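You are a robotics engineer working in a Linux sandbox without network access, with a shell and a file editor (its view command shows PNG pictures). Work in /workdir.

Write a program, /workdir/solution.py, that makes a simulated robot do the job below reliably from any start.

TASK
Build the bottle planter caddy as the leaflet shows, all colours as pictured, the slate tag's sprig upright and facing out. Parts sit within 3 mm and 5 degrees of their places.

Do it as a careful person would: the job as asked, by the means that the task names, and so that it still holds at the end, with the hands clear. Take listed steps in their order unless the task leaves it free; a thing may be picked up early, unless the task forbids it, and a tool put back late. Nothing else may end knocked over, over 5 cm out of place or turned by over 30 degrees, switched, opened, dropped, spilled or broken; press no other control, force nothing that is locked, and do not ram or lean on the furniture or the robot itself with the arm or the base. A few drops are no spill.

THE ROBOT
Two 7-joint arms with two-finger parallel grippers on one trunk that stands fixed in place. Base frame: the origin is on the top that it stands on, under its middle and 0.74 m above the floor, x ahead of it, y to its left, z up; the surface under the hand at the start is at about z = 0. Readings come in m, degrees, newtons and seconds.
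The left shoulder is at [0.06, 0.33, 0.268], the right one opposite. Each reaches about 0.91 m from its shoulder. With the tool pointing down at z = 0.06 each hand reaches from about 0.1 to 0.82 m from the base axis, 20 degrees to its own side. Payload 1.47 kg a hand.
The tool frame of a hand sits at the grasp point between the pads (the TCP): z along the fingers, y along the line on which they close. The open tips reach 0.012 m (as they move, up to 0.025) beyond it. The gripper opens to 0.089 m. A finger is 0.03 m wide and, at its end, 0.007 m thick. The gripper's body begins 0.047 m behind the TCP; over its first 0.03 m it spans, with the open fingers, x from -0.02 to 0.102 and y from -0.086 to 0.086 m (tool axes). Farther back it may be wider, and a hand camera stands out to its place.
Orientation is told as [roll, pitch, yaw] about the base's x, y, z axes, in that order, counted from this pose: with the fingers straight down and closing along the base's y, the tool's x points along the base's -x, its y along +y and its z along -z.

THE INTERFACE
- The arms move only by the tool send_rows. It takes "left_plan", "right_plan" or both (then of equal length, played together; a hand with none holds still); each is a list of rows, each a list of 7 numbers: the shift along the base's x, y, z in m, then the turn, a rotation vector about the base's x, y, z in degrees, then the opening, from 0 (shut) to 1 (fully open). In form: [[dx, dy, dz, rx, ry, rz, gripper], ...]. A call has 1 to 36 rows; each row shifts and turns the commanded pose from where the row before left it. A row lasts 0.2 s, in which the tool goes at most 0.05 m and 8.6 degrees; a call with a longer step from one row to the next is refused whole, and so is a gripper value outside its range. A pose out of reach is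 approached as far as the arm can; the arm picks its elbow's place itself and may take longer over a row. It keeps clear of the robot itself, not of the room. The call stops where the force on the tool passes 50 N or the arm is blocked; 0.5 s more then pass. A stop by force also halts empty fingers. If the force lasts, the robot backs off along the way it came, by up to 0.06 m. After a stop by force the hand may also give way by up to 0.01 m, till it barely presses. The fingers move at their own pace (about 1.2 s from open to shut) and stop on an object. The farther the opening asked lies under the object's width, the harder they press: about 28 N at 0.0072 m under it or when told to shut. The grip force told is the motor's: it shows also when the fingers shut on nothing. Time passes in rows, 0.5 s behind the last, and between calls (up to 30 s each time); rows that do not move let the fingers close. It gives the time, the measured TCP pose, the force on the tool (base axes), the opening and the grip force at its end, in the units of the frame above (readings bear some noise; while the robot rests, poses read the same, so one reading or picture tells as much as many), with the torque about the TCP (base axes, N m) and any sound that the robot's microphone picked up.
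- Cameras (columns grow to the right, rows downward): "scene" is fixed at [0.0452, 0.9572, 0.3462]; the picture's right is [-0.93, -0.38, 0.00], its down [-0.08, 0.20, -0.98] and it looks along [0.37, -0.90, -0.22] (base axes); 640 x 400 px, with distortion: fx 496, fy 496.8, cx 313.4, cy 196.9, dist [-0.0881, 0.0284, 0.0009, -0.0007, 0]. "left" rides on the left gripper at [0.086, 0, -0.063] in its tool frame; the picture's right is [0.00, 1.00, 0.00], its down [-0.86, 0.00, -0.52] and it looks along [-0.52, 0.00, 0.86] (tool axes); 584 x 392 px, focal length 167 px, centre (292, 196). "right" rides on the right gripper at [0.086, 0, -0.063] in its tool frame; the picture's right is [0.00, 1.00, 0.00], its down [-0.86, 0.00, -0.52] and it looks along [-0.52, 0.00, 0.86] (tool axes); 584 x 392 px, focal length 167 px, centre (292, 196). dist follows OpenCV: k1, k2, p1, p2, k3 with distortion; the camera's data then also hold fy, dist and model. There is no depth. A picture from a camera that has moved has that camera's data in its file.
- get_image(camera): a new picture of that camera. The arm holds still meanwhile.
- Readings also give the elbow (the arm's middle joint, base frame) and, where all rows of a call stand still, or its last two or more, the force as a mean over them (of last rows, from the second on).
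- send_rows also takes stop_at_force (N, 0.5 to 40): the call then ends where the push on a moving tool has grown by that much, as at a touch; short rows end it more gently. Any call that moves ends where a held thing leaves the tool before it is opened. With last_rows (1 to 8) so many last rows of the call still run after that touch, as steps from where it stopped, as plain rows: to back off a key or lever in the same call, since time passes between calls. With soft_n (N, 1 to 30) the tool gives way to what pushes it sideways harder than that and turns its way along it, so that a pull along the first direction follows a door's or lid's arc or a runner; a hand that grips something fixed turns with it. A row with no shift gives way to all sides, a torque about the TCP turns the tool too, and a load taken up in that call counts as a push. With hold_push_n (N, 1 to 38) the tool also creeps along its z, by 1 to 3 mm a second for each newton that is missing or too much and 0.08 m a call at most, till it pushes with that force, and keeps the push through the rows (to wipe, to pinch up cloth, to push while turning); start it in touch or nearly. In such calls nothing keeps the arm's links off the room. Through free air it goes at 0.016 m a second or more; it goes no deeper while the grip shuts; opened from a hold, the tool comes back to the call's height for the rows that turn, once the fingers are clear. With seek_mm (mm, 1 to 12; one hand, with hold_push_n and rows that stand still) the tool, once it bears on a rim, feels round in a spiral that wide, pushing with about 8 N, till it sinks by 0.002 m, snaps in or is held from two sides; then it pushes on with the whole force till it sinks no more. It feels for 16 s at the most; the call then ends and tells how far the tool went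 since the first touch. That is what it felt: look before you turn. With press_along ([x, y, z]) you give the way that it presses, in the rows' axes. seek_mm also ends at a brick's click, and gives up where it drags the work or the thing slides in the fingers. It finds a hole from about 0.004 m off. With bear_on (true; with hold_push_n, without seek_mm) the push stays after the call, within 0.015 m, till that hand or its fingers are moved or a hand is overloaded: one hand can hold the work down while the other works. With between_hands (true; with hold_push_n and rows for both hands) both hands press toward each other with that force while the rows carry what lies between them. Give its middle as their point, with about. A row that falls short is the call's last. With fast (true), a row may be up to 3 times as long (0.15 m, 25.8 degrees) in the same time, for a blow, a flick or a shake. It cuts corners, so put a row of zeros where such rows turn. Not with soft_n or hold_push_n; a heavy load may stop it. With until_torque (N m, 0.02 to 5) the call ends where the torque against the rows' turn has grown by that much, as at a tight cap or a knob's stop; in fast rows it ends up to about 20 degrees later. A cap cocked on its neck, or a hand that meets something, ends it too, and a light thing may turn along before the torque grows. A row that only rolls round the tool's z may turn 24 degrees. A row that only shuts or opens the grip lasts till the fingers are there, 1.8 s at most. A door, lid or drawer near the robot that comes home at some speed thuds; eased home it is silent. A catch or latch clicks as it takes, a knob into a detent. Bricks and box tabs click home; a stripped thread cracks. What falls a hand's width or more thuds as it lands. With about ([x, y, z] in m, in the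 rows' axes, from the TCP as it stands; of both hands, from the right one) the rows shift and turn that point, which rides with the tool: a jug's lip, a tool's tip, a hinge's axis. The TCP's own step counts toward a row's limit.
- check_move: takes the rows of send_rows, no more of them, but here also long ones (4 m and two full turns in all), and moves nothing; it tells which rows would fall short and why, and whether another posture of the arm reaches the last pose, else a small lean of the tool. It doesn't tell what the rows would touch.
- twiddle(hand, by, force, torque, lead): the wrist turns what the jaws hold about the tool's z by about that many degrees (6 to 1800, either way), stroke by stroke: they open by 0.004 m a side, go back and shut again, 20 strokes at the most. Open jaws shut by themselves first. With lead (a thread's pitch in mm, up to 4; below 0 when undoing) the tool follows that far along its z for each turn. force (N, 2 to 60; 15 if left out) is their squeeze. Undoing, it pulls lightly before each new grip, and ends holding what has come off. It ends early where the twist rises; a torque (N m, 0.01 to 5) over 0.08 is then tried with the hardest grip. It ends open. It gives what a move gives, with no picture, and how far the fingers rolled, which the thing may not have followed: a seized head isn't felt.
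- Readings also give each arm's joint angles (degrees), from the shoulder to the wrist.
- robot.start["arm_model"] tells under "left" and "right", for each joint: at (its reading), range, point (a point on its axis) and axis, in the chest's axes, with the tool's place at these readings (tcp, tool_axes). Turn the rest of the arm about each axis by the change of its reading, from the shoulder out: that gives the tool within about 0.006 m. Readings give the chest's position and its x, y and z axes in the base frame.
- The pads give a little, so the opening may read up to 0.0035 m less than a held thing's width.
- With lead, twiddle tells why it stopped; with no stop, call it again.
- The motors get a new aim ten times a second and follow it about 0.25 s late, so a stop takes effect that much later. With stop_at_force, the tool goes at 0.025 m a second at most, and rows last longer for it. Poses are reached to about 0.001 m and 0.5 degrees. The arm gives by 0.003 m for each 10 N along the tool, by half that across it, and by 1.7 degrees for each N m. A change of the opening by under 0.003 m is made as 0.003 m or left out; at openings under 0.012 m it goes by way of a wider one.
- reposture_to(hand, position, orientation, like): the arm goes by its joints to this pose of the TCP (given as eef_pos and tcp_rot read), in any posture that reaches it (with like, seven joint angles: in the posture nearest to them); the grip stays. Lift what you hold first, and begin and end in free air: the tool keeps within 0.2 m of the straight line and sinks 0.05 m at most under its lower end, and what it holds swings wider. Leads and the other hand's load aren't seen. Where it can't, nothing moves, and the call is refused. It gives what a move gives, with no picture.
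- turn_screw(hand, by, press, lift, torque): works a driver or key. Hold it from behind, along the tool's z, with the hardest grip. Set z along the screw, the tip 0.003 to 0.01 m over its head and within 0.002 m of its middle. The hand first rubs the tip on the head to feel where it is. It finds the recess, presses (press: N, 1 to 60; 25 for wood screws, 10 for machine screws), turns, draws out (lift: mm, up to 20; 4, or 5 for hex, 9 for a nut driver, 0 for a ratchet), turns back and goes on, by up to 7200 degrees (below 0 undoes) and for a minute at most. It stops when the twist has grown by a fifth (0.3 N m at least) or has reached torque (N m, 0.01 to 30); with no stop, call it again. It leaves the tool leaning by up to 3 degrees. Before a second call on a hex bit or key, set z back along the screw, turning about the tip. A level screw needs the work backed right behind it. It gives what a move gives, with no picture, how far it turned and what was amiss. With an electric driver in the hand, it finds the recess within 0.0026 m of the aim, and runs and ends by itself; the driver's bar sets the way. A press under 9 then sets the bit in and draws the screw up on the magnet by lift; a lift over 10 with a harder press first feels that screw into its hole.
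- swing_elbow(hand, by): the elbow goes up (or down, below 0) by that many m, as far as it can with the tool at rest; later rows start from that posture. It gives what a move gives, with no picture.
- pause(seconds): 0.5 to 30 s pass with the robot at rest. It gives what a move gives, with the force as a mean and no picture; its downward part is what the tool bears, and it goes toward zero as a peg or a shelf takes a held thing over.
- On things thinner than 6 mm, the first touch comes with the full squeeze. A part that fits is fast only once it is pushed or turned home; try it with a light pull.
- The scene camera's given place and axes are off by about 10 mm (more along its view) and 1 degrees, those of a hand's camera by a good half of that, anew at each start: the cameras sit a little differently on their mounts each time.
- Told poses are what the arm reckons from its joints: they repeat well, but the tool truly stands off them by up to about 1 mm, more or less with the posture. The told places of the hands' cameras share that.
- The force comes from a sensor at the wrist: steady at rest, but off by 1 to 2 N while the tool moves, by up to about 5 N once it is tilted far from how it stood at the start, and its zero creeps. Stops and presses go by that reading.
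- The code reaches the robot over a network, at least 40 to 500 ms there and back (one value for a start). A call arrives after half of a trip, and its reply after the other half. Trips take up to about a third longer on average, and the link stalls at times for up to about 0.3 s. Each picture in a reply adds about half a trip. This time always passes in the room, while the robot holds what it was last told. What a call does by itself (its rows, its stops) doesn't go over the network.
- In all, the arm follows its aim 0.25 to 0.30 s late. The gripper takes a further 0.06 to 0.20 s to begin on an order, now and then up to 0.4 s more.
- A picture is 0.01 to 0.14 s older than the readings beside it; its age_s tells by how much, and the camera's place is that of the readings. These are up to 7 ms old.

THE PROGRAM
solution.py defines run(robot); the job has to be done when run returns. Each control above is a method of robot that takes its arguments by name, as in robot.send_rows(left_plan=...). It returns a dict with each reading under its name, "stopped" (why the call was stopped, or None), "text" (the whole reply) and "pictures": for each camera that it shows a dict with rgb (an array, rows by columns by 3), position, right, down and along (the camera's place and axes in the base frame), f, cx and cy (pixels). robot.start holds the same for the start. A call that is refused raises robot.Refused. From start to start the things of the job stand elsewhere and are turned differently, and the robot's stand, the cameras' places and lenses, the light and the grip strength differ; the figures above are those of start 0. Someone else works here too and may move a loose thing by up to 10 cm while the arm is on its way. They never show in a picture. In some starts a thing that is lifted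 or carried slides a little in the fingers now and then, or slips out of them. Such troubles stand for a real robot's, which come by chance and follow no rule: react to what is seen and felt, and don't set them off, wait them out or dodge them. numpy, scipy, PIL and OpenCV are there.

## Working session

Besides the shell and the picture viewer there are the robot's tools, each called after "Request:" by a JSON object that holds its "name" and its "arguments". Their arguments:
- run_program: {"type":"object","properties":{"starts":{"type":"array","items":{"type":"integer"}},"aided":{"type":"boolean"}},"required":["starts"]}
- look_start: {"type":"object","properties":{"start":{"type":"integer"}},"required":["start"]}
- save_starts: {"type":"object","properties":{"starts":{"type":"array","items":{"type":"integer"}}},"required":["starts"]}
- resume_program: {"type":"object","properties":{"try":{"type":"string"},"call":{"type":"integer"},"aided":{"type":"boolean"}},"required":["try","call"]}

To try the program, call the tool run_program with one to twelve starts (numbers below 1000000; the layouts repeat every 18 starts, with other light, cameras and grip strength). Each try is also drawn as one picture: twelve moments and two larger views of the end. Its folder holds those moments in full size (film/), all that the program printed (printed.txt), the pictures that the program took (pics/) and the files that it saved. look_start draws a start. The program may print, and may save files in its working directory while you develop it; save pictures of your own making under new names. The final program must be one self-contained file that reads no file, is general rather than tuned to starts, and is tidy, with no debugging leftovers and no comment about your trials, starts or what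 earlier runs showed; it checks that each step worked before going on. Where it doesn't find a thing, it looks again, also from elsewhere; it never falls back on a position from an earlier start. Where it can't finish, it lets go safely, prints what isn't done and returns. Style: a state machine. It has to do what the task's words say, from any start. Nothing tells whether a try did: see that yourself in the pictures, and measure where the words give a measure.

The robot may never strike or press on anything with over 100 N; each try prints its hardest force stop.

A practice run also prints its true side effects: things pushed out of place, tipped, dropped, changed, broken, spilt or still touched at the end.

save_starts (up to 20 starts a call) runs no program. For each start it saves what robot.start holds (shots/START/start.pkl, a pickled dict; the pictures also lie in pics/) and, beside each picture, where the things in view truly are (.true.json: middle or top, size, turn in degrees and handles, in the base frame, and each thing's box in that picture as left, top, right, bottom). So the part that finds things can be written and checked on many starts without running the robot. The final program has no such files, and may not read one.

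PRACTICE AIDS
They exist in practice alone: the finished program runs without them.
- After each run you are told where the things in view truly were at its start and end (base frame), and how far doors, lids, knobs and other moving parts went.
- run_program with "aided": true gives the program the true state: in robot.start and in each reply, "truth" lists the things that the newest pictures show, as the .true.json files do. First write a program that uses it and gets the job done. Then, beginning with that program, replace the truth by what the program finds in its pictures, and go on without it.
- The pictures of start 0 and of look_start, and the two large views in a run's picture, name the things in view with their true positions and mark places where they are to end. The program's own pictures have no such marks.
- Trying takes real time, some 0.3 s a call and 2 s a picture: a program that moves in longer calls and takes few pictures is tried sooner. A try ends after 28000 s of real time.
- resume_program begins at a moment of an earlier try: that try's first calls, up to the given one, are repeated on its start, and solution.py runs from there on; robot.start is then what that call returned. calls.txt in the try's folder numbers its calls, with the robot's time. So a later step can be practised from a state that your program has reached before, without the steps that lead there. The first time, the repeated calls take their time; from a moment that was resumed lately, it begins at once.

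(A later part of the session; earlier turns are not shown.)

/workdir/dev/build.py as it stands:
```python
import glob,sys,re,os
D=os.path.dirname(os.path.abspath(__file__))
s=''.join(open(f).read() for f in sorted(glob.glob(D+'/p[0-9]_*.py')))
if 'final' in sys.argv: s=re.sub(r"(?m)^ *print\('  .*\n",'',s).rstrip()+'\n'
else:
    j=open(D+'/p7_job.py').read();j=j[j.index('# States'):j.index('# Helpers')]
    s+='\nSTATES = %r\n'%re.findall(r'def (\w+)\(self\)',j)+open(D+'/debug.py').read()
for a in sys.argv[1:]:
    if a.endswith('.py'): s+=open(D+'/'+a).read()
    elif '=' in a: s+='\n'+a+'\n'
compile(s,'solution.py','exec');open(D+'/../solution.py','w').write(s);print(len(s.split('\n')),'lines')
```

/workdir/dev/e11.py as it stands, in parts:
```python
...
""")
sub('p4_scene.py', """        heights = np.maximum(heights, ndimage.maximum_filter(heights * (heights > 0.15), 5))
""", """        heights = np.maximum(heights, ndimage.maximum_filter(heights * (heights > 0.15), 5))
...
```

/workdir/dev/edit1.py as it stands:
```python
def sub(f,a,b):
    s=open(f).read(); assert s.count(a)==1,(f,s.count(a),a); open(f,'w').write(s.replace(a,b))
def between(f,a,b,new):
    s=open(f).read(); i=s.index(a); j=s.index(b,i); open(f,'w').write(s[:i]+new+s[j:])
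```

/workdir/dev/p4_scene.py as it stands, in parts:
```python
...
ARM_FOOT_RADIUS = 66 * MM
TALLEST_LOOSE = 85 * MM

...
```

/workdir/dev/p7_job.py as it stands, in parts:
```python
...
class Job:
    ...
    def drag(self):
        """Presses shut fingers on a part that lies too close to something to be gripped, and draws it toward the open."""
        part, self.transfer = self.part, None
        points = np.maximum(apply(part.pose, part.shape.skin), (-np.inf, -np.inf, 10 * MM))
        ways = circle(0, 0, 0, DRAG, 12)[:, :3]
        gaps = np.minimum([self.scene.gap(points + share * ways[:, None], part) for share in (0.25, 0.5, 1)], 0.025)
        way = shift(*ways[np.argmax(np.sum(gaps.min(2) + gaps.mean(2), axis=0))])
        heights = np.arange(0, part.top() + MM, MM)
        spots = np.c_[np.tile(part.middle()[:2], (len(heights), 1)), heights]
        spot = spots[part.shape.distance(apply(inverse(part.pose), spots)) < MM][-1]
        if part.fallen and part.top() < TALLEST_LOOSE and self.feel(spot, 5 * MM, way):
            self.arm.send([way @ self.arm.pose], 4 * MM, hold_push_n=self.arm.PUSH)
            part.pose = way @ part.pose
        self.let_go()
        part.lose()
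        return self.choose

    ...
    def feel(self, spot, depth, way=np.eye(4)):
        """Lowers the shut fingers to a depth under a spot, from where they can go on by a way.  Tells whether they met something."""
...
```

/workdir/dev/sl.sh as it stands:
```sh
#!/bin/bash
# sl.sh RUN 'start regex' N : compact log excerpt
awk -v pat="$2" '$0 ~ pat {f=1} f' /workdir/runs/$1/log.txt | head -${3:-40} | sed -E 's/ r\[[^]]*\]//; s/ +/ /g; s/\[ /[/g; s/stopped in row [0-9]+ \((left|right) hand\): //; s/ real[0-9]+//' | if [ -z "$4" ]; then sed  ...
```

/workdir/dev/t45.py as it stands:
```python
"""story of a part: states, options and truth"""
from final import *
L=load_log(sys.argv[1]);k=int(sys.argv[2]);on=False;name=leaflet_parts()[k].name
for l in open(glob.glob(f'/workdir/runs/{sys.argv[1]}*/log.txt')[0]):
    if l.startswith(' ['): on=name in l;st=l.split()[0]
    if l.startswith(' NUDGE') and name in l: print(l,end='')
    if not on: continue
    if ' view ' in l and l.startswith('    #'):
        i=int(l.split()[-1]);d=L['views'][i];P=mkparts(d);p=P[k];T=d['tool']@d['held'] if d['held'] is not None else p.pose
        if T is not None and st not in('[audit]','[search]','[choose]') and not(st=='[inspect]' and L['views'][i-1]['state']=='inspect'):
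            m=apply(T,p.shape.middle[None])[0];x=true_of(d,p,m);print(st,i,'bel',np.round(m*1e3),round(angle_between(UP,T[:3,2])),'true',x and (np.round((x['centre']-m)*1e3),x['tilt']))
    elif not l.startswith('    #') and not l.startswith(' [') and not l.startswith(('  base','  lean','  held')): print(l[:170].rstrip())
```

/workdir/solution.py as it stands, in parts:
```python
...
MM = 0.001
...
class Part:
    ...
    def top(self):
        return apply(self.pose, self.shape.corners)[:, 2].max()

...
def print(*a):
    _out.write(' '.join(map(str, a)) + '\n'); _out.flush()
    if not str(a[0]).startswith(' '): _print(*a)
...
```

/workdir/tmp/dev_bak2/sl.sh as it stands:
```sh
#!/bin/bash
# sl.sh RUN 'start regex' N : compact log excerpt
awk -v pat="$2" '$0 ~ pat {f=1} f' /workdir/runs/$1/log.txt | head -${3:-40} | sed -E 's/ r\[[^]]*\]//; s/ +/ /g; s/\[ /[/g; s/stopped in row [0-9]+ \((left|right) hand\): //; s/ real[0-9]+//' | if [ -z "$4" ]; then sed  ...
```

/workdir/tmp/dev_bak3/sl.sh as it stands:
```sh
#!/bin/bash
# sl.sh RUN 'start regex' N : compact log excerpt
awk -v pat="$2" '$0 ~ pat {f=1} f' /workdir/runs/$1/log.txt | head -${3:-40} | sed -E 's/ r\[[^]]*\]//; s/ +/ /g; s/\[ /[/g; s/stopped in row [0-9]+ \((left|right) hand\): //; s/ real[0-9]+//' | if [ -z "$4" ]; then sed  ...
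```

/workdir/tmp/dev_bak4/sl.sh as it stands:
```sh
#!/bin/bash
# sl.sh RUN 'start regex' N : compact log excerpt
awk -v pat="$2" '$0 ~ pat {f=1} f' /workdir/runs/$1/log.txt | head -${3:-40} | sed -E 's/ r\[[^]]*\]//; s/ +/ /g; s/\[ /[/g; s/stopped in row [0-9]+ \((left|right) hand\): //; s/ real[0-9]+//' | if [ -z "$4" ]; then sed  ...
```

Request:
{"name": "resume_program", "arguments": {"try": "037_start82", "call": 1333, "aided": true}}

```text
start 82: the program ran to its end; ended at 2564 s after 421 calls; force stops 0; side effects: none; picture: runs/039_start82/film.png
truly, at the start (base frame, m): caddy base middle [0.236, 0.088, 0.017], turned 7.0 degrees; green bottle neck middle [0.483, 0.405, 0.04], turned 93.0 degrees; green succulent middle [0.428, -0.177, 0.031], turned 100.0 degrees; amber bottle cup middle [0.372, 0.445, 0.035], turned -178.0 degrees; amber bottle neck middle [0.426, 0.241, 0.04], turned 152.0 degrees; purple succulent middle [0.213, -0.207, 0.031], turned -64.0 degrees; blue bottle cup middle [0.273, 0.223, 0.035], turned -52.0 degrees; blue bottle neck middle [0.28, 0.409, 0.04], turned -97.0 degrees; yellow succulent middle [0.29, -0.11, 0.031], turned -70.0 degrees; end board middle [0.369, -0.285, 0.115], turned 7.0 degrees; end board middle [0.438, -0.276, 0.115], turned 7.0 degrees; handle bar middle [0.463, 0.015, 0.019], turned -91.0 degrees; engraved slate tag middle [0.299, -0.294, 0.037], turned -83.0 degrees; handle rest middle [0.463, 0.015, 0.006], turned -91.0 degrees; planter leaflet middle [0.619, 0.026, 0.133], turned -93.0 degrees; end board rack middle [0.369, -0.285, 0.015], turned -83.0 degrees
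truly, at the end (base frame, m): caddy base middle [0.236, 0.088, 0.017], turned 7.0 degrees; green bottle cup middle [0.166, 0.086, 0.049], turned -160.0 degrees; green bottle neck middle [0.166, 0.086, 0.071], turned 20.0 degrees; green succulent middle [0.166, 0.086, 0.111], turned 97.0 degrees; amber bottle cup middle [0.236, 0.096, 0.049], turned 69.0 degrees; amber bottle neck middle [0.236, 0.095, 0.071], turned 110.0 degrees; purple succulent middle [0.236, 0.096, 0.111], turned -66.0 degrees; blue bottle cup middle [0.305, 0.105, 0.049], turned -65.0 degrees; blue bottle neck middle [0.305, 0.105, 0.071], turned -160.0 degrees; yellow succulent middle [0.305, 0.105, 0.111], turned -52.0 degrees; end board middle [0.358, 0.103, 0.117], turned 7.0 degrees; end board middle [0.115, 0.072, 0.117], turned 7.0 degrees; handle bar middle [0.237, 0.088, 0.207], turned -173.0 degrees; engraved slate tag middle [0.242, 0.049, 0.039], turned 7.0 degrees
resume (np.float64(0.00024494897427829084), '037_start82', 199)
right end board: no grip serves to fetch it and set it down
right end board: no grip serves to fetch it and set it down
right end board: no grip serves to fetch it and set it down
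right end board: the fingers met something on their way down
The caddy is built.
sim 2563.8 MB 374 cpu 349 real 1851 views 84
```

```bash
cd /workdir/dev; python3 t45.py 039_start82 12 | cut -c1-150 | head -40; W=140 ./sl.sh 039_start82 'drag' 12;  grep -A12 "\[drag\]" ../runs/039_start82/log.txt | grep "n1[0-9] d\|F4" | cut -c1-130 | tail -8
```

```text
  relocate right end board 0.49 [(0.31, [502, -31, 8], 90, False), (0.45, [499, -32, 15], 90, True)]
[inspect] 6 bel [499. -32.  15.] 90 true (array([ 1., -1., -0.]), 89)
  relocate right end board 0.49 [(0.25, [502, -32, 6], 90, False), (0.47, [499, -32, 13], 90, True)]
right end board: no grip serves to fetch it and set it down
  relocate right end board 0.49 [(0.38, [497, -74, 6], 89, False), (0.47, [497, -74, 13], 90, True)]
[inspect] 18 bel [498. -75.  14.] 90 true (array([ 0., -0.,  0.]), 90)
  relocate right end board 0.49 [(0.25, [499, -74, 6], 90, False), (0.47, [497, -74, 12], 90, True)]
right end board: no grip serves to fetch it and set it down
  relocate right end board 0.49 [(0.51, [496, -112, 8], 90, False), (0.52, [496, -112, 12], 90, True)]
[inspect] 30 bel [ 496. -112.   13.] 90 true (array([-0.,  0.,  0.]), 90)
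  relocate right end board 0.49 [(0.47, [495, -112, 7], 90, False), (0.52, [496, -112, 12], 90, True)]
right end board: no grip serves to fetch it and set it down
  relocate right end board 0.49 [(0.3, [498, -152, 7], 90, False), (0.32, [496, -152, 12], 93, True)]
[inspect] 42 bel [ 497. -152.   12.] 93 true (array([ 0.,  0., -0.]), 93)
  relocate right end board 0.49 [(0.3, [498, -151, 8], 90, False), (0.33, [496, -151, 12], 93, True)]
  option right 13.0 open 0.051 [[449.0, 14.0, 32.0, 251.0, 47.0, -10.0], [511.0, 58.0, 184.0, 310.0, -35.0, -29.0]]
[approach] 48 bel [ 497. -152.   13.] 93 true (array([ 0., -0., -1.]), 93)
  seen right end board 0.44 0.49 [1.  0.3 1.4]
right end board: the fingers met something on their way down
  option right 6.2 open 0.06 [[455.0, 17.0, 27.0, 70.0, 6.0, 4.0], [324.0, 35.0, 26.0, 100.0, 0.0, 0.0]]
[approach] 49 bel [ 497. -151.   11.] 95 true (array([ 0., -1.,  1.]), 93)
  seen right end board 0.51 0.49 [ 0.3  0.6 -2.7]
[grip] 50 bel [ 497. -151.    9.] 94 true (array([ 1., -1.,  3.]), 93)
[carry] 51 bel [ 291. -109.  118.] 90 true (array([ 1., -3.,  2.]), 89)
[seat] 52 bel [ 291. -111.   33.] 90 true (array([ 1., -1.,  2.]), 89)
[seat] 53 bel [ 290. -109.    5.] 91 true (array([ 1., -2.,  1.]), 90)
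  seated? 2.8 -1.3
[inspect] 54 bel [ 291. -110.    6.] 90 true (array([ 0., -1., -0.]), 90)
  relocate right end board 0.49 [(0.63, [291, -110, 7], 90, False), (0.5, [291, -110, 7], 90, True)]
  option right 7.3 open 0.06 [[328.0, 32.0, 30.0, 284.0, 44.0, 10.0], [510.0, 58.0, 184.0, 310.0, -35.0, -29.0]]
[approach] 66 bel [ 292. -111.    7.] 90 true (array([-1., -0., -1.]), 90)
  seen right end board 0.68 0.49 [-0.9  0.8 -0.7]
[grip] 67 bel [ 291. -111.    7.] 90 true (array([ 0., -0., -1.]), 90)
[carry] 68 bel [357. 104. 211.] 0 true (array([1., 0., 0.]), 0)
[carry] 69 bel [367.  44. 233.] 0 true (array([-1., -0., -1.]), 0)
[seat] 70 bel [358. 103. 143.] 0 true (array([-2., -0., -1.]), 1)
[seat] 71 bel [357. 103. 138.] 0 true (array([-1., -0., -1.]), 0)
  seated? 21.2 21.0
[seat] 72 bel [359. 103. 164.] 0 true (array([-3., -1., -1.]), 0)
[seat] 73 bel [358. 104. 117.] 1 true (array([-1., -1., -0.]), 0)
 [drag] right end board t1820
 #45 check every row is in reac
 #46 t1852 l n1 d[-0. -0. 20.] g89 -> p[485.3 5.7 150.6] w88.8 F[0.7 -0.1 0.1] 
 #47 t1853 l n3 d[14.3 -38.4 -0.2] g89 -> p[499.3 -33.1 149.8] w88.8 F[0.8 0.1 0.4] 
 #48 t1854 l n1 d[0.3 0.4 -22.8] g89 -> p[500.2 -33. 128.3] w88.8 F[0.8 0.2 0.8] 
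 #49 t1856 l n1 d[0. 0. 0.] g0 -> p[499.8 -32.8 127.4] w0.0 F[0.7 -0.2 0.3] 
 #50 t1864 l n36 d[-0.2 0.1 -70.7] g0 F4 -> p[500.1 -32.7 55.3] w0.0 F[0.4 -0.3 0.5] 
 #51 t1866 l n8 d[-0. 0. -15.7] g0 F4 -> p[500.3 -32.5 46.8] w0.0 F[1. -0.5 1.3] touch; the commanded pose now lies on the row's line, as fa
 #52 t1869 l n12 d[0. -45. 0.] g0 -> p[501. -77.9 45.4] w0.0 F[1.7 1.4 5.7] 
 #53 t1872 l n10 d[0. 0. 94.6] g0 -> p[500.1 -77.7 138.3] w0.0 F[0.6 -0.2 0.2] 
 [choose] right end board t1872
 [search] right end board t1872
    #106 t1988 l n11 d[ -0.   -0.  -21.6] r[0.1 0.  0. ] g0 F4 -> p[498.8 -75.   46.3] w0.0 F[ 1.  -0.2  0.8] j[ 42  37   0  95   
    #107 t1992 l n12 d[  0. -45.   0.] r[-0. -0. -0.] g0 -> p[ 498.8 -119.6   44.6] w0.0 F[1.6 1.9 5.3] j[ 45  42   0  86   0  51 
    #108 t1994 l n10 d[ 0.   0.  95.5] r[ 0. -0.  0.] g0 -> p[ 497.3 -120.2  138. ] w0.0 F[ 0.7 -0.2  0.3] j[ 45  35   0  82   0  
    #163 t2121 r n13 d[40.6 -1.2  0.3] r[  0.    0.1 -86.2] g89 -> p[ 496.9 -111.6  157.2] w88.8 F[-0.4 -0.2 -0.4] j[ 17   8   9 1
    #166 t2132 r n36 d[  0.  -0. -71.] r[0.1 0.2 0.1] g0 F4 -> p[ 496.6 -112.8   65.2] w0.0 F[ 0.1 -0.3 -0.3] j[ 18  17   8 124  -
    #167 t2135 r n13 d[  0.   -0.  -25.7] r[0.  0.1 0.1] g0 F4 -> p[ 496.7 -112.    45.8] w0.0 F[ 0.3  0.1 -0.2] j[ 20  20   5 124
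    #168 t2138 r n12 d[  0. -45.   0.] r[0. 0. 0.] g0 -> p[ 497.  -156.5   43.8] w0.0 F[1.  1.4 2.9] j[ 16  17   5 128  -2  33 -66
    #169 t2140 r n10 d[ 0.   0.  96.3] r[-0.  0. -0.] g0 -> p[ 496.2 -157.8  137.4] w0.0 F[-0.2 -0.2 -0.7] j[ 15   6   6 124   0  
```

```bash
cd /workdir/dev; python3 - <<'EOF'
from edit1 import *
sub('p7_job.py', "if part.fallen and part.top() < TALLEST_LOOSE and self.feel(spot, 5 * MM, way):", "if part.top() < TALLEST_LYING and self.feel(spot, 5 * MM, way):")
sub('p4_scene.py', "TALLEST_LOOSE = 85 * MM", "TALLEST_LOOSE, TALLEST_LYING = 85 * MM, 58 * MM")
EOF
cat > xcap.py <<'EOF'

# ---- development only: give up after CAP seconds of real time
def _capped(name):
    f = getattr(Job, name)
    def g(self):
        if time.time() - _T0 > CAP:
            print('CAPPED'); return self.finish
        return f(self)
    setattr(Job, name, g)
for _n in ('choose', 'recover'): _capped(_n)
EOF
python3 build.py final; cp ../solution.py ../tmp/final_v2.py; python3 -m pyflakes ../solution.py; python3 build.py xdrop.py xcap.py 'CAP=2800' 'MOST_DROPS=5' 'DROPS={k:(.6 if k>=10 else .14) for k in range(1,14)}'
```

```text
2002 lines
2122 lines
python3.13: No module named pyflakes
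```

Request:
{"name": "run_program", "arguments": {"starts": [87,88,89,90,91,98], "aided": true}}

```text
start 87: the program ran to its end; ended at 1672 s after 1150 calls; force stops 0; side effects: none; picture: runs/040_start87/film.png
truly, at the start (base frame, m): caddy base middle [0.305, 0.106, 0.017], turned -84.0 degrees; green bottle cup middle [0.421, 0.323, 0.035], turned -55.0 degrees; green bottle neck middle [0.449, 0.488, 0.04], turned -34.0 degrees; green succulent middle [0.438, -0.095, 0.031], turned -153.0 degrees; amber bottle cup middle [0.347, 0.502, 0.035], turned -89.0 degrees; amber bottle neck middle [0.196, 0.416, 0.04], turned 17.0 degrees; purple succulent middle [0.161, 0.208, 0.031], turned 39.0 degrees; blue bottle cup middle [0.316, 0.31, 0.035], turned -71.0 degrees; blue bottle neck middle [0.178, 0.316, 0.04], turned 18.0 degrees; yellow succulent middle [0.528, -0.161, 0.031], turned -53.0 degrees; end board middle [0.257, -0.19, 0.115], turned -1.0 degrees; end board middle [0.327, -0.191, 0.115], turned -1.0 degrees; handle bar middle [0.432, 0.118, 0.019], turned 85.0 degrees; engraved slate tag middle [0.187, -0.188, 0.037], turned -91.0 degrees; planter leaflet middle [0.609, 0.152, 0.133], turned -87.0 degrees; handle rest middle [0.442, 0.13, 0.006], turned -92.0 degrees
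truly, at the end (base frame, m): caddy base middle [0.305, 0.106, 0.017], turned -84.0 degrees; green bottle cup middle [0.307, 0.177, 0.049], turned -88.0 degrees; green bottle neck middle [0.307, 0.177, 0.071], turned -88.0 degrees; green succulent middle [0.307, 0.177, 0.111], turned -137.0 degrees; amber bottle cup middle [0.314, 0.107, 0.049], turned -168.0 degrees; amber bottle neck middle [0.314, 0.107, 0.071], turned -80.0 degrees; purple succulent middle [0.314, 0.108, 0.111], turned 46.0 degrees; blue bottle cup middle [0.321, 0.038, 0.049], turned -115.0 degrees; blue bottle neck middle [0.321, 0.038, 0.071], turned 43.0 degrees; yellow succulent middle [0.321, 0.038, 0.111], turned -52.0 degrees; end board middle [0.293, 0.228, 0.117], turned -84.0 degrees; end board middle [0.318, -0.015, 0.117], turned 96.0 degrees; handle bar middle [0.306, 0.107, 0.207], turned 96.0 degrees; engraved slate tag middle [0.266, 0.103, 0.039], turned -84.0 degrees; grooved post middle [0.392, -0.72, 0.075], turned -90.0 degrees
truly, parts that move: door lever turns from 0 (shut) to 40 (open) degrees: -0 at the start, -0 to -0 on the way, -0 at the end
green neck: it has left the fingers
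blue neck: it has left the fingers
green succulent: it is not where it was
yellow succulent: the fingers met something on their way down
yellow succulent: it is not where it was
handle: it has left the fingers
The caddy is built.
sim 1672.3 MB 608 cpu 392 real 1724 views 229

start 88: the program ran to its end; ended at 1369 s after 881 calls; force stops 0; side effects: none; picture: runs/040_start88/film.png
truly, at the start (base frame, m): caddy base middle [0.201, 0.487, 0.017], turned -21.0 degrees; green bottle cup middle [0.063, 0.643, 0.035], turned -172.0 degrees; green bottle neck middle [0.549, 0.792, 0.04], turned 113.0 degrees; green succulent middle [0.401, 0.299, 0.031], turned -119.0 degrees; amber bottle cup middle [0.445, 0.715, 0.035], turned -89.0 degrees; amber bottle neck middle [0.275, 0.836, 0.04], turned -178.0 degrees; purple succulent middle [0.226, 0.299, 0.031], turned 24.0 degrees; blue bottle cup middle [0.213, 0.671, 0.035], turned 19.0 degrees; blue bottle neck middle [0.399, 0.899, 0.04], turned -158.0 degrees; yellow succulent middle [0.161, 0.144, 0.031], turned -32.0 degrees; end board middle [0.365, 0.2, 0.115], turned 0.0 degrees; end board middle [0.435, 0.2, 0.115], turned 0.0 degrees; handle bar middle [0.409, 0.511, 0.019], turned 89.0 degrees; engraved slate tag middle [0.295, 0.2, 0.037], turned -90.0 degrees; red lantern pane middle [0.442, 0.092, 0.071], turned -90.0 degrees; green lantern pane middle [0.392, 0.092, 0.071], turned -90.0 degrees
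truly, at the end (base frame, m): caddy base middle [0.217, 0.529, 0.017], turned 6.0 degrees; green bottle cup middle [0.148, 0.53, 0.049], turned 164.0 degrees; green bottle neck middle [0.147, 0.53, 0.071], turned 140.0 degrees; green succulent middle [0.148, 0.53, 0.111], turned -42.0 degrees; amber bottle cup middle [0.217, 0.538, 0.049], turned -23.0 degrees; amber bottle neck middle [0.217, 0.538, 0.072], turned 168.0 degrees; purple succulent middle [0.217, 0.538, 0.111], turned 69.0 degrees; blue bottle cup middle [0.287, 0.544, 0.049], turned 6.0 degrees; blue bottle neck middle [0.287, 0.544, 0.071], turned -173.0 degrees; yellow succulent middle [0.287, 0.544, 0.111], turned 67.0 degrees; end board middle [0.339, 0.541, 0.117], turned 6.0 degrees; end board middle [0.096, 0.517, 0.117], turned -174.0 degrees; handle bar middle [0.217, 0.529, 0.207], turned -174.0 degrees; engraved slate tag middle [0.222, 0.49, 0.039], turned 6.0 degrees
slate tag: it has left the fingers
right end board: it has left the fingers
The caddy is built.
sim 1368.8 MB 600 cpu 369 real 1567 views 178

start 89: the program ran to its end; ended at 1779 s after 1033 calls; force stops 0; side effects: none; picture: runs/040_start89/film.png
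truly, at the start (base frame, m): caddy base middle [0.31, 0.21, 0.017], turned -90.0 degrees; green bottle cup middle [0.576, 0.578, 0.035], turned -122.0 degrees; green bottle neck middle [0.193, 0.373, 0.04], turned -54.0 degrees; green succulent middle [0.526, -0.087, 0.031], turned 142.0 degrees; amber bottle cup middle [0.119, 0.466, 0.035], turned 170.0 degrees; amber bottle neck middle [0.402, 0.582, 0.04], turned 9.0 degrees; blue bottle cup middle [0.279, 0.624, 0.035], turned -117.0 degrees; blue bottle neck middle [0.376, 0.402, 0.04], turned 104.0 degrees; yellow succulent middle [0.205, 0.089, 0.031], turned -146.0 degrees; end board middle [0.353, -0.089, 0.115], turned -2.0 degrees; end board middle [0.423, -0.091, 0.115], turned -2.0 degrees; handle bar middle [0.449, 0.193, 0.019], turned 101.0 degrees; engraved slate tag middle [0.283, -0.086, 0.037], turned -92.0 degrees; bottle neck rack middle [0.365, 0.52, 0.017], turned -90.0 degrees; red lantern pane middle [0.442, -0.208, 0.071], turned -90.0 degrees; green lantern pane middle [0.392, -0.208, 0.071], turned -90.0 degrees
truly, at the end (base frame, m): caddy base middle [0.31, 0.21, 0.017], turned -90.0 degrees; green bottle cup middle [0.318, 0.28, 0.049], turned -162.0 degrees; green bottle neck middle [0.318, 0.28, 0.072], turned -104.0 degrees; green succulent middle [0.319, 0.28, 0.111], turned -97.0 degrees; amber bottle cup middle [0.319, 0.21, 0.049], turned 50.0 degrees; amber bottle neck middle [0.319, 0.21, 0.071], turned -62.0 degrees; purple succulent middle [0.318, 0.21, 0.111], turned -120.0 degrees; blue bottle cup middle [0.318, 0.14, 0.049], turned 153.0 degrees; blue bottle neck middle [0.318, 0.14, 0.072], turned 54.0 degrees; yellow succulent middle [0.318, 0.139, 0.111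], turned -126.0 degrees; end board middle [0.401, 0.291, 0.006], turned 121.0 degrees; end board middle [0.423, -0.091, 0.115], turned -2.0 degrees; handle bar middle [0.453, 0.192, 0.019], turned 92.0 degrees; engraved slate tag middle [0.271, 0.211, 0.039], turned -90.0 degrees; planter leaflet middle [0.624, 0.21, 0.133], turned -90.0 degrees
truly, parts that move: door lever turns from 0 (shut) to 40 (open) degrees: -0 at the start, -0 to -0 on the way, -0 at the end
left end board: it has left the fingers
green succulent: it leans
left end board: no grip serves to fetch it and set it down
left end board: no grip serves to fetch it and set it down
left end board: no grip serves to fetch it and set it down
left end board: no grip serves to fetch it and set it down
left end board: no grip serves to fetch it and set it down
left end board: no grip serves to fetch it and set it down
Not done: left end board, right end board, handle.
sim 1778.9 MB 598 cpu 641 real 2018 views 226

start 90: the program ran to its end; ended at 2868 s after 1611 calls; force stops 0; side effects: none; picture: runs/040_start90/film.png
truly, at the start (base frame, m): caddy base middle [0.314, 0.068, 0.017], turned 83.0 degrees; green bottle cup middle [0.458, 0.424, 0.035], turned -175.0 degrees; green bottle neck middle [0.528, 0.295, 0.04], turned -98.0 degrees; green succulent middle [0.582, -0.26, 0.031], turned -115.0 degrees; amber bottle cup middle [0.464, 0.197, 0.035], turned 173.0 degrees; amber bottle neck middle [0.211, 0.331, 0.04], turned -123.0 degrees; purple succulent middle [0.198, -0.203, 0.031], turned -116.0 degrees; blue bottle cup middle [0.122, 0.239, 0.035], turned -94.0 degrees; blue bottle neck middle [0.344, 0.406, 0.04], turned -176.0 degrees; yellow succulent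 middle [0.383, -0.163, 0.031], turned -94.0 degrees; end board middle [0.365, -0.3, 0.115], turned 0.0 degrees; end board middle [0.435, -0.3, 0.115], turned 0.0 degrees; handle bar middle [0.465, -0.032, 0.019], turned -81.0 degrees; engraved slate tag middle [0.295, -0.3, 0.037], turned -90.0 degrees; red lantern pane middle [0.442, -0.408, 0.071], turned -90.0 degrees; green lantern pane middle [0.392, -0.408, 0.071], turned -90.0 degrees
truly, at the end (base frame, m): caddy base middle [0.314, 0.068, 0.017], turned 83.0 degrees; green bottle cup middle [0.298, 0.0, 0.049], turned 117.0 degrees; green bottle neck middle [0.298, 0.0, 0.072], turned -146.0 degrees; green succulent middle [0.299, -0.001, 0.111], turned -94.0 degrees; amber bottle cup middle [0.306, 0.069, 0.049], turned 147.0 degrees; amber bottle neck middle [0.306, 0.069, 0.072], turned -180.0 degrees; purple succulent middle [0.306, 0.069, 0.111], turned -134.0 degrees; blue bottle cup middle [0.314, 0.139, 0.049], turned 8.0 degrees; blue bottle neck middle [0.315, 0.139, 0.071], turned 126.0 degrees; yellow succulent middle [0.314, 0.138, 0.111], turned -144.0 degrees; end board middle [0.328, 0.189, 0.117], turned 83.0 degrees; end board middle [0.299, -0.053, 0.117], turned 83.0 degrees; handle bar middle [0.465, -0.032, 0.019], turned -81.0 degrees; engraved slate tag middle [0.353, 0.064, 0.039], turned 83.0 degrees
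truly, parts that move: door lever turns from 0 (shut) to 40 (open) degrees: -0 at the start, -0 to -0 on the way, -0 at the end
green succulent: it has left the fingers
purple succulent: it has left the fingers
yellow succulent: it is not where it was
purple succulent: it leans
slate tag: it has left the fingers
slate tag: it has left the fingers
right end board: it has left the fingers
CAPPED
Not done: handle.
sim 2867.7 MB 604 cpu 736 real 2874 views 329

start 91: the program ran to its end; ended at 1854 s after 1092 calls; force stops 0; side effects: none; picture: runs/040_start91/film.png
truly, at the start (base frame, m): caddy base middle [0.294, 0.026, 0.017], turned -91.0 degrees; green bottle cup middle [0.092, 0.148, 0.035], turned 61.0 degrees; green bottle neck middle [0.298, 0.398, 0.04], turned -25.0 degrees; green succulent middle [0.344, -0.184, 0.031], turned 89.0 degrees; amber bottle cup middle [0.187, 0.106, 0.035], turned 171.0 degrees; amber bottle neck middle [0.201, 0.338, 0.04], turned 23.0 degrees; purple succulent middle [0.151, -0.018, 0.031], turned 43.0 degrees; blue bottle cup middle [0.381, 0.212, 0.035], turned -85.0 degrees; blue bottle neck middle [0.5, 0.343, 0.04], turned -155.0 degrees; yellow succulent middle [0.179, -0.139, 0.031], turned -78.0 degrees; end board middle [0.365, -0.3, 0.115], turned 0.0 degrees; end board middle [0.435, -0.3, 0.115], turned 0.0 degrees; handle bar middle [0.412, -0.026, 0.019], turned -93.0 degrees; engraved slate tag middle [0.295, -0.3, 0.037], turned -90.0 degrees; planter leaflet middle [0.614, 0.016, 0.133], turned -93.0 degrees; blue lantern pane middle [0.342, -0.408, 0.071], turned -90.0 degrees
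truly, at the end (base frame, m): caddy base middle [0.294, 0.026, 0.017], turned -91.0 degrees; green bottle cup middle [0.303, 0.095, 0.049], turned -169.0 degrees; green bottle neck middle [0.303, 0.095, 0.072], turned -85.0 degrees; green succulent middle [0.303, 0.095, 0.111], turned 108.0 degrees; amber bottle cup middle [0.302, 0.025, 0.049], turned 140.0 degrees; amber bottle neck middle [0.302, 0.025, 0.071], turned -39.0 degrees; purple succulent middle [0.301, 0.025, 0.111], turned 71.0 degrees; blue bottle cup middle [0.3, -0.045, 0.049], turned -126.0 degrees; blue bottle neck middle [0.3, -0.045, 0.071], turned 144.0 degrees; yellow succulent middle [0.301, -0.045, 0.111], turned -59.0 degrees; end board middle [0.296, 0.148, 0.117], turned 89.0 degrees; end board middle [0.292, -0.096, 0.117], turned 89.0 degrees; handle bar middle [0.294, 0.026, 0.207], turned -91.0 degrees; engraved slate tag middle [0.255, 0.027, 0.039], turned -91.0 degrees
truly, parts that move: door lever turns from 0 (shut) to 40 (open) degrees: -0 at the start, -0 to -0 on the way, -0 at the end
green cup: it has left the fingers
slate tag: it has left the fingers
left end board: it has left the fingers
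handle: it has left the fingers
The caddy is built.
sim 1853.5 MB 608 cpu 444 real 1934 views 222

start 98: the program ran to its end; ended at 2384 s after 1446 calls; force stops 0; side effects: none; picture: runs/040_start98/film.png
truly, at the start (base frame, m): caddy base middle [0.307, 0.017, 0.017], turned -92.0 degrees; green bottle cup middle [0.178, 0.018, 0.035], turned 122.0 degrees; green bottle neck middle [0.283, 0.407, 0.04], turned -173.0 degrees; green succulent middle [0.186, -0.174, 0.031], turned 19.0 degrees; amber bottle cup middle [0.394, 0.209, 0.035], turned -81.0 degrees; amber bottle neck middle [0.182, 0.149, 0.04], turned -157.0 degrees; purple succulent middle [0.527, -0.314, 0.031], turned 150.0 degrees; blue bottle cup middle [0.056, 0.211, 0.035], turned -176.0 degrees; blue bottle neck middle [0.546, 0.269, 0.04], turned -24.0 degrees; yellow succulent middle [0.152, -0.082, 0.031], turned -79.0 degrees; end board middle [0.345, -0.284, 0.115], turned -4.0 degrees; end board middle [0.414, -0.289, 0.115], turned -4.0 degrees; handle bar middle [0.429, 0.019, 0.019], turned -94.0 degrees; engraved slate tag middle [0.275, -0.279, 0.037], turned -94.0 degrees; green lantern pane middle [0.392, -0.408, 0.071], turned -90.0 degrees; blue lantern pane middle [0.342, -0.408, 0.071], turned -90.0 degrees
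truly, at the end (base frame, m): caddy base middle [0.307, 0.017, 0.017], turned -92.0 degrees; green bottle cup middle [0.318, 0.086, 0.049], turned 150.0 degrees; green bottle neck middle [0.318, 0.086, 0.072], turned 114.0 degrees; green succulent middle [0.318, 0.086, 0.111], turned 27.0 degrees; amber bottle cup middle [0.316, 0.017, 0.049], turned 13.0 degrees; amber bottle neck middle [0.316, 0.016, 0.072], turned -63.0 degrees; purple succulent middle [0.316, 0.016, 0.111], turned -159.0 degrees; blue bottle cup middle [0.314, -0.053, 0.049], turned -14.0 degrees; blue bottle neck middle [0.314, -0.053, 0.071], turned -56.0 degrees; yellow succulent middle [0.314, -0.053, 0.111], turned -101.0 degrees; end board middle [0.304, -0.104, 0.117], turned 88.0 degrees; end board middle [0.312, 0.139, 0.117], turned 88.0 degrees; handle bar middle [0.307, 0.018, 0.207], turned -92.0 degrees; engraved slate tag middle [0.268, 0.019, 0.039], turned -92.0 degrees
truly, parts that move: door lever turns from 0 (shut) to 40 (open) degrees: -0 at the start, -0 to -0 on the way, -0 at the end
amber cup: it has left the fingers
green neck: it has left the fingers
amber neck: it has left the fingers
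slate tag: it has left the fingers
slate tag: no way to set it down as it is held
left end board: it has left the fingers
right end board: it has left the fingers
The caddy is built.
sim 2384.3 MB 596 cpu 678 real 2476 views 291
```

```bash
cd /workdir/dev; ls; wc -l p*.py; ls ../runs | tail -20
```

```text
ba.py
build.py
colstat.py
colstat2.py
colstat3.py
crops.py
debug.py
drops.py
e.py
e1.py
e10.py
e11.py
e12.py
e2.py
e3.py
e4.py
e5.py
e6.py
e7.py
e8.py
e9.py
ed.py
edit1.py
exp.py
final.py
gen.py
lay2.py
lib.py
maps.py
mkcal.py
p1_geometry.py
p2_kit.py
p3_vision.py
p4_scene.py
p5_arm.py
p6_plan.py
p7_job.py
pecks.py
rl.py
rp.py
showlog.py
showsurvey.py
sl.sh
survey_exp.py
t1.py
t10.py
t11.py
t12.py
t13.py
t14.py
t15.py
t16.py
t17.py
t18.py
t19.py
t2.py
t20.py
t21.py
t22.py
t23.py
t24.py
t25.py
t26.py
t27.py
t28.py
t29.py
t3.py
t30.py
t31.py
t32.py
t33.py
t34.py
t35.py
t36.py
t37.py
t38.py
t39.py
t4.py
t40.py
t41.py
t42.py
t43.py
t44.py
t45.py
t46.py
t47.py
t48.py
t49.py
t5.py
t50.py
t51.py
t52.py
t53.py
t54.py
t55.py
t56.py
t57.py
t6.py
t7.py
t8.py
t9.py
timeline.py
x1.py
x2.py
x3.py
xcap.py
xcentre.py
xdrop.py
xease.py
xflip.py
xmoved.py
xnudge.py
xresume.py
xskip.py
   208 p1_geometry.py
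   168 p2_kit.py
   621 p3_vision.py
    63 p4_scene.py
   209 p5_arm.py
   169 p6_plan.py
   573 p7_job.py
     9 pecks.py
  2020 total
035_start77
035_start78
035_start79
035_start80
035_start81
036_start79
037_start82
037_start83
037_start84
037_start85
037_start86
037_start92
038_start83
039_start82
040_start87
040_start88
040_start89
040_start90
040_start91
040_start98
```

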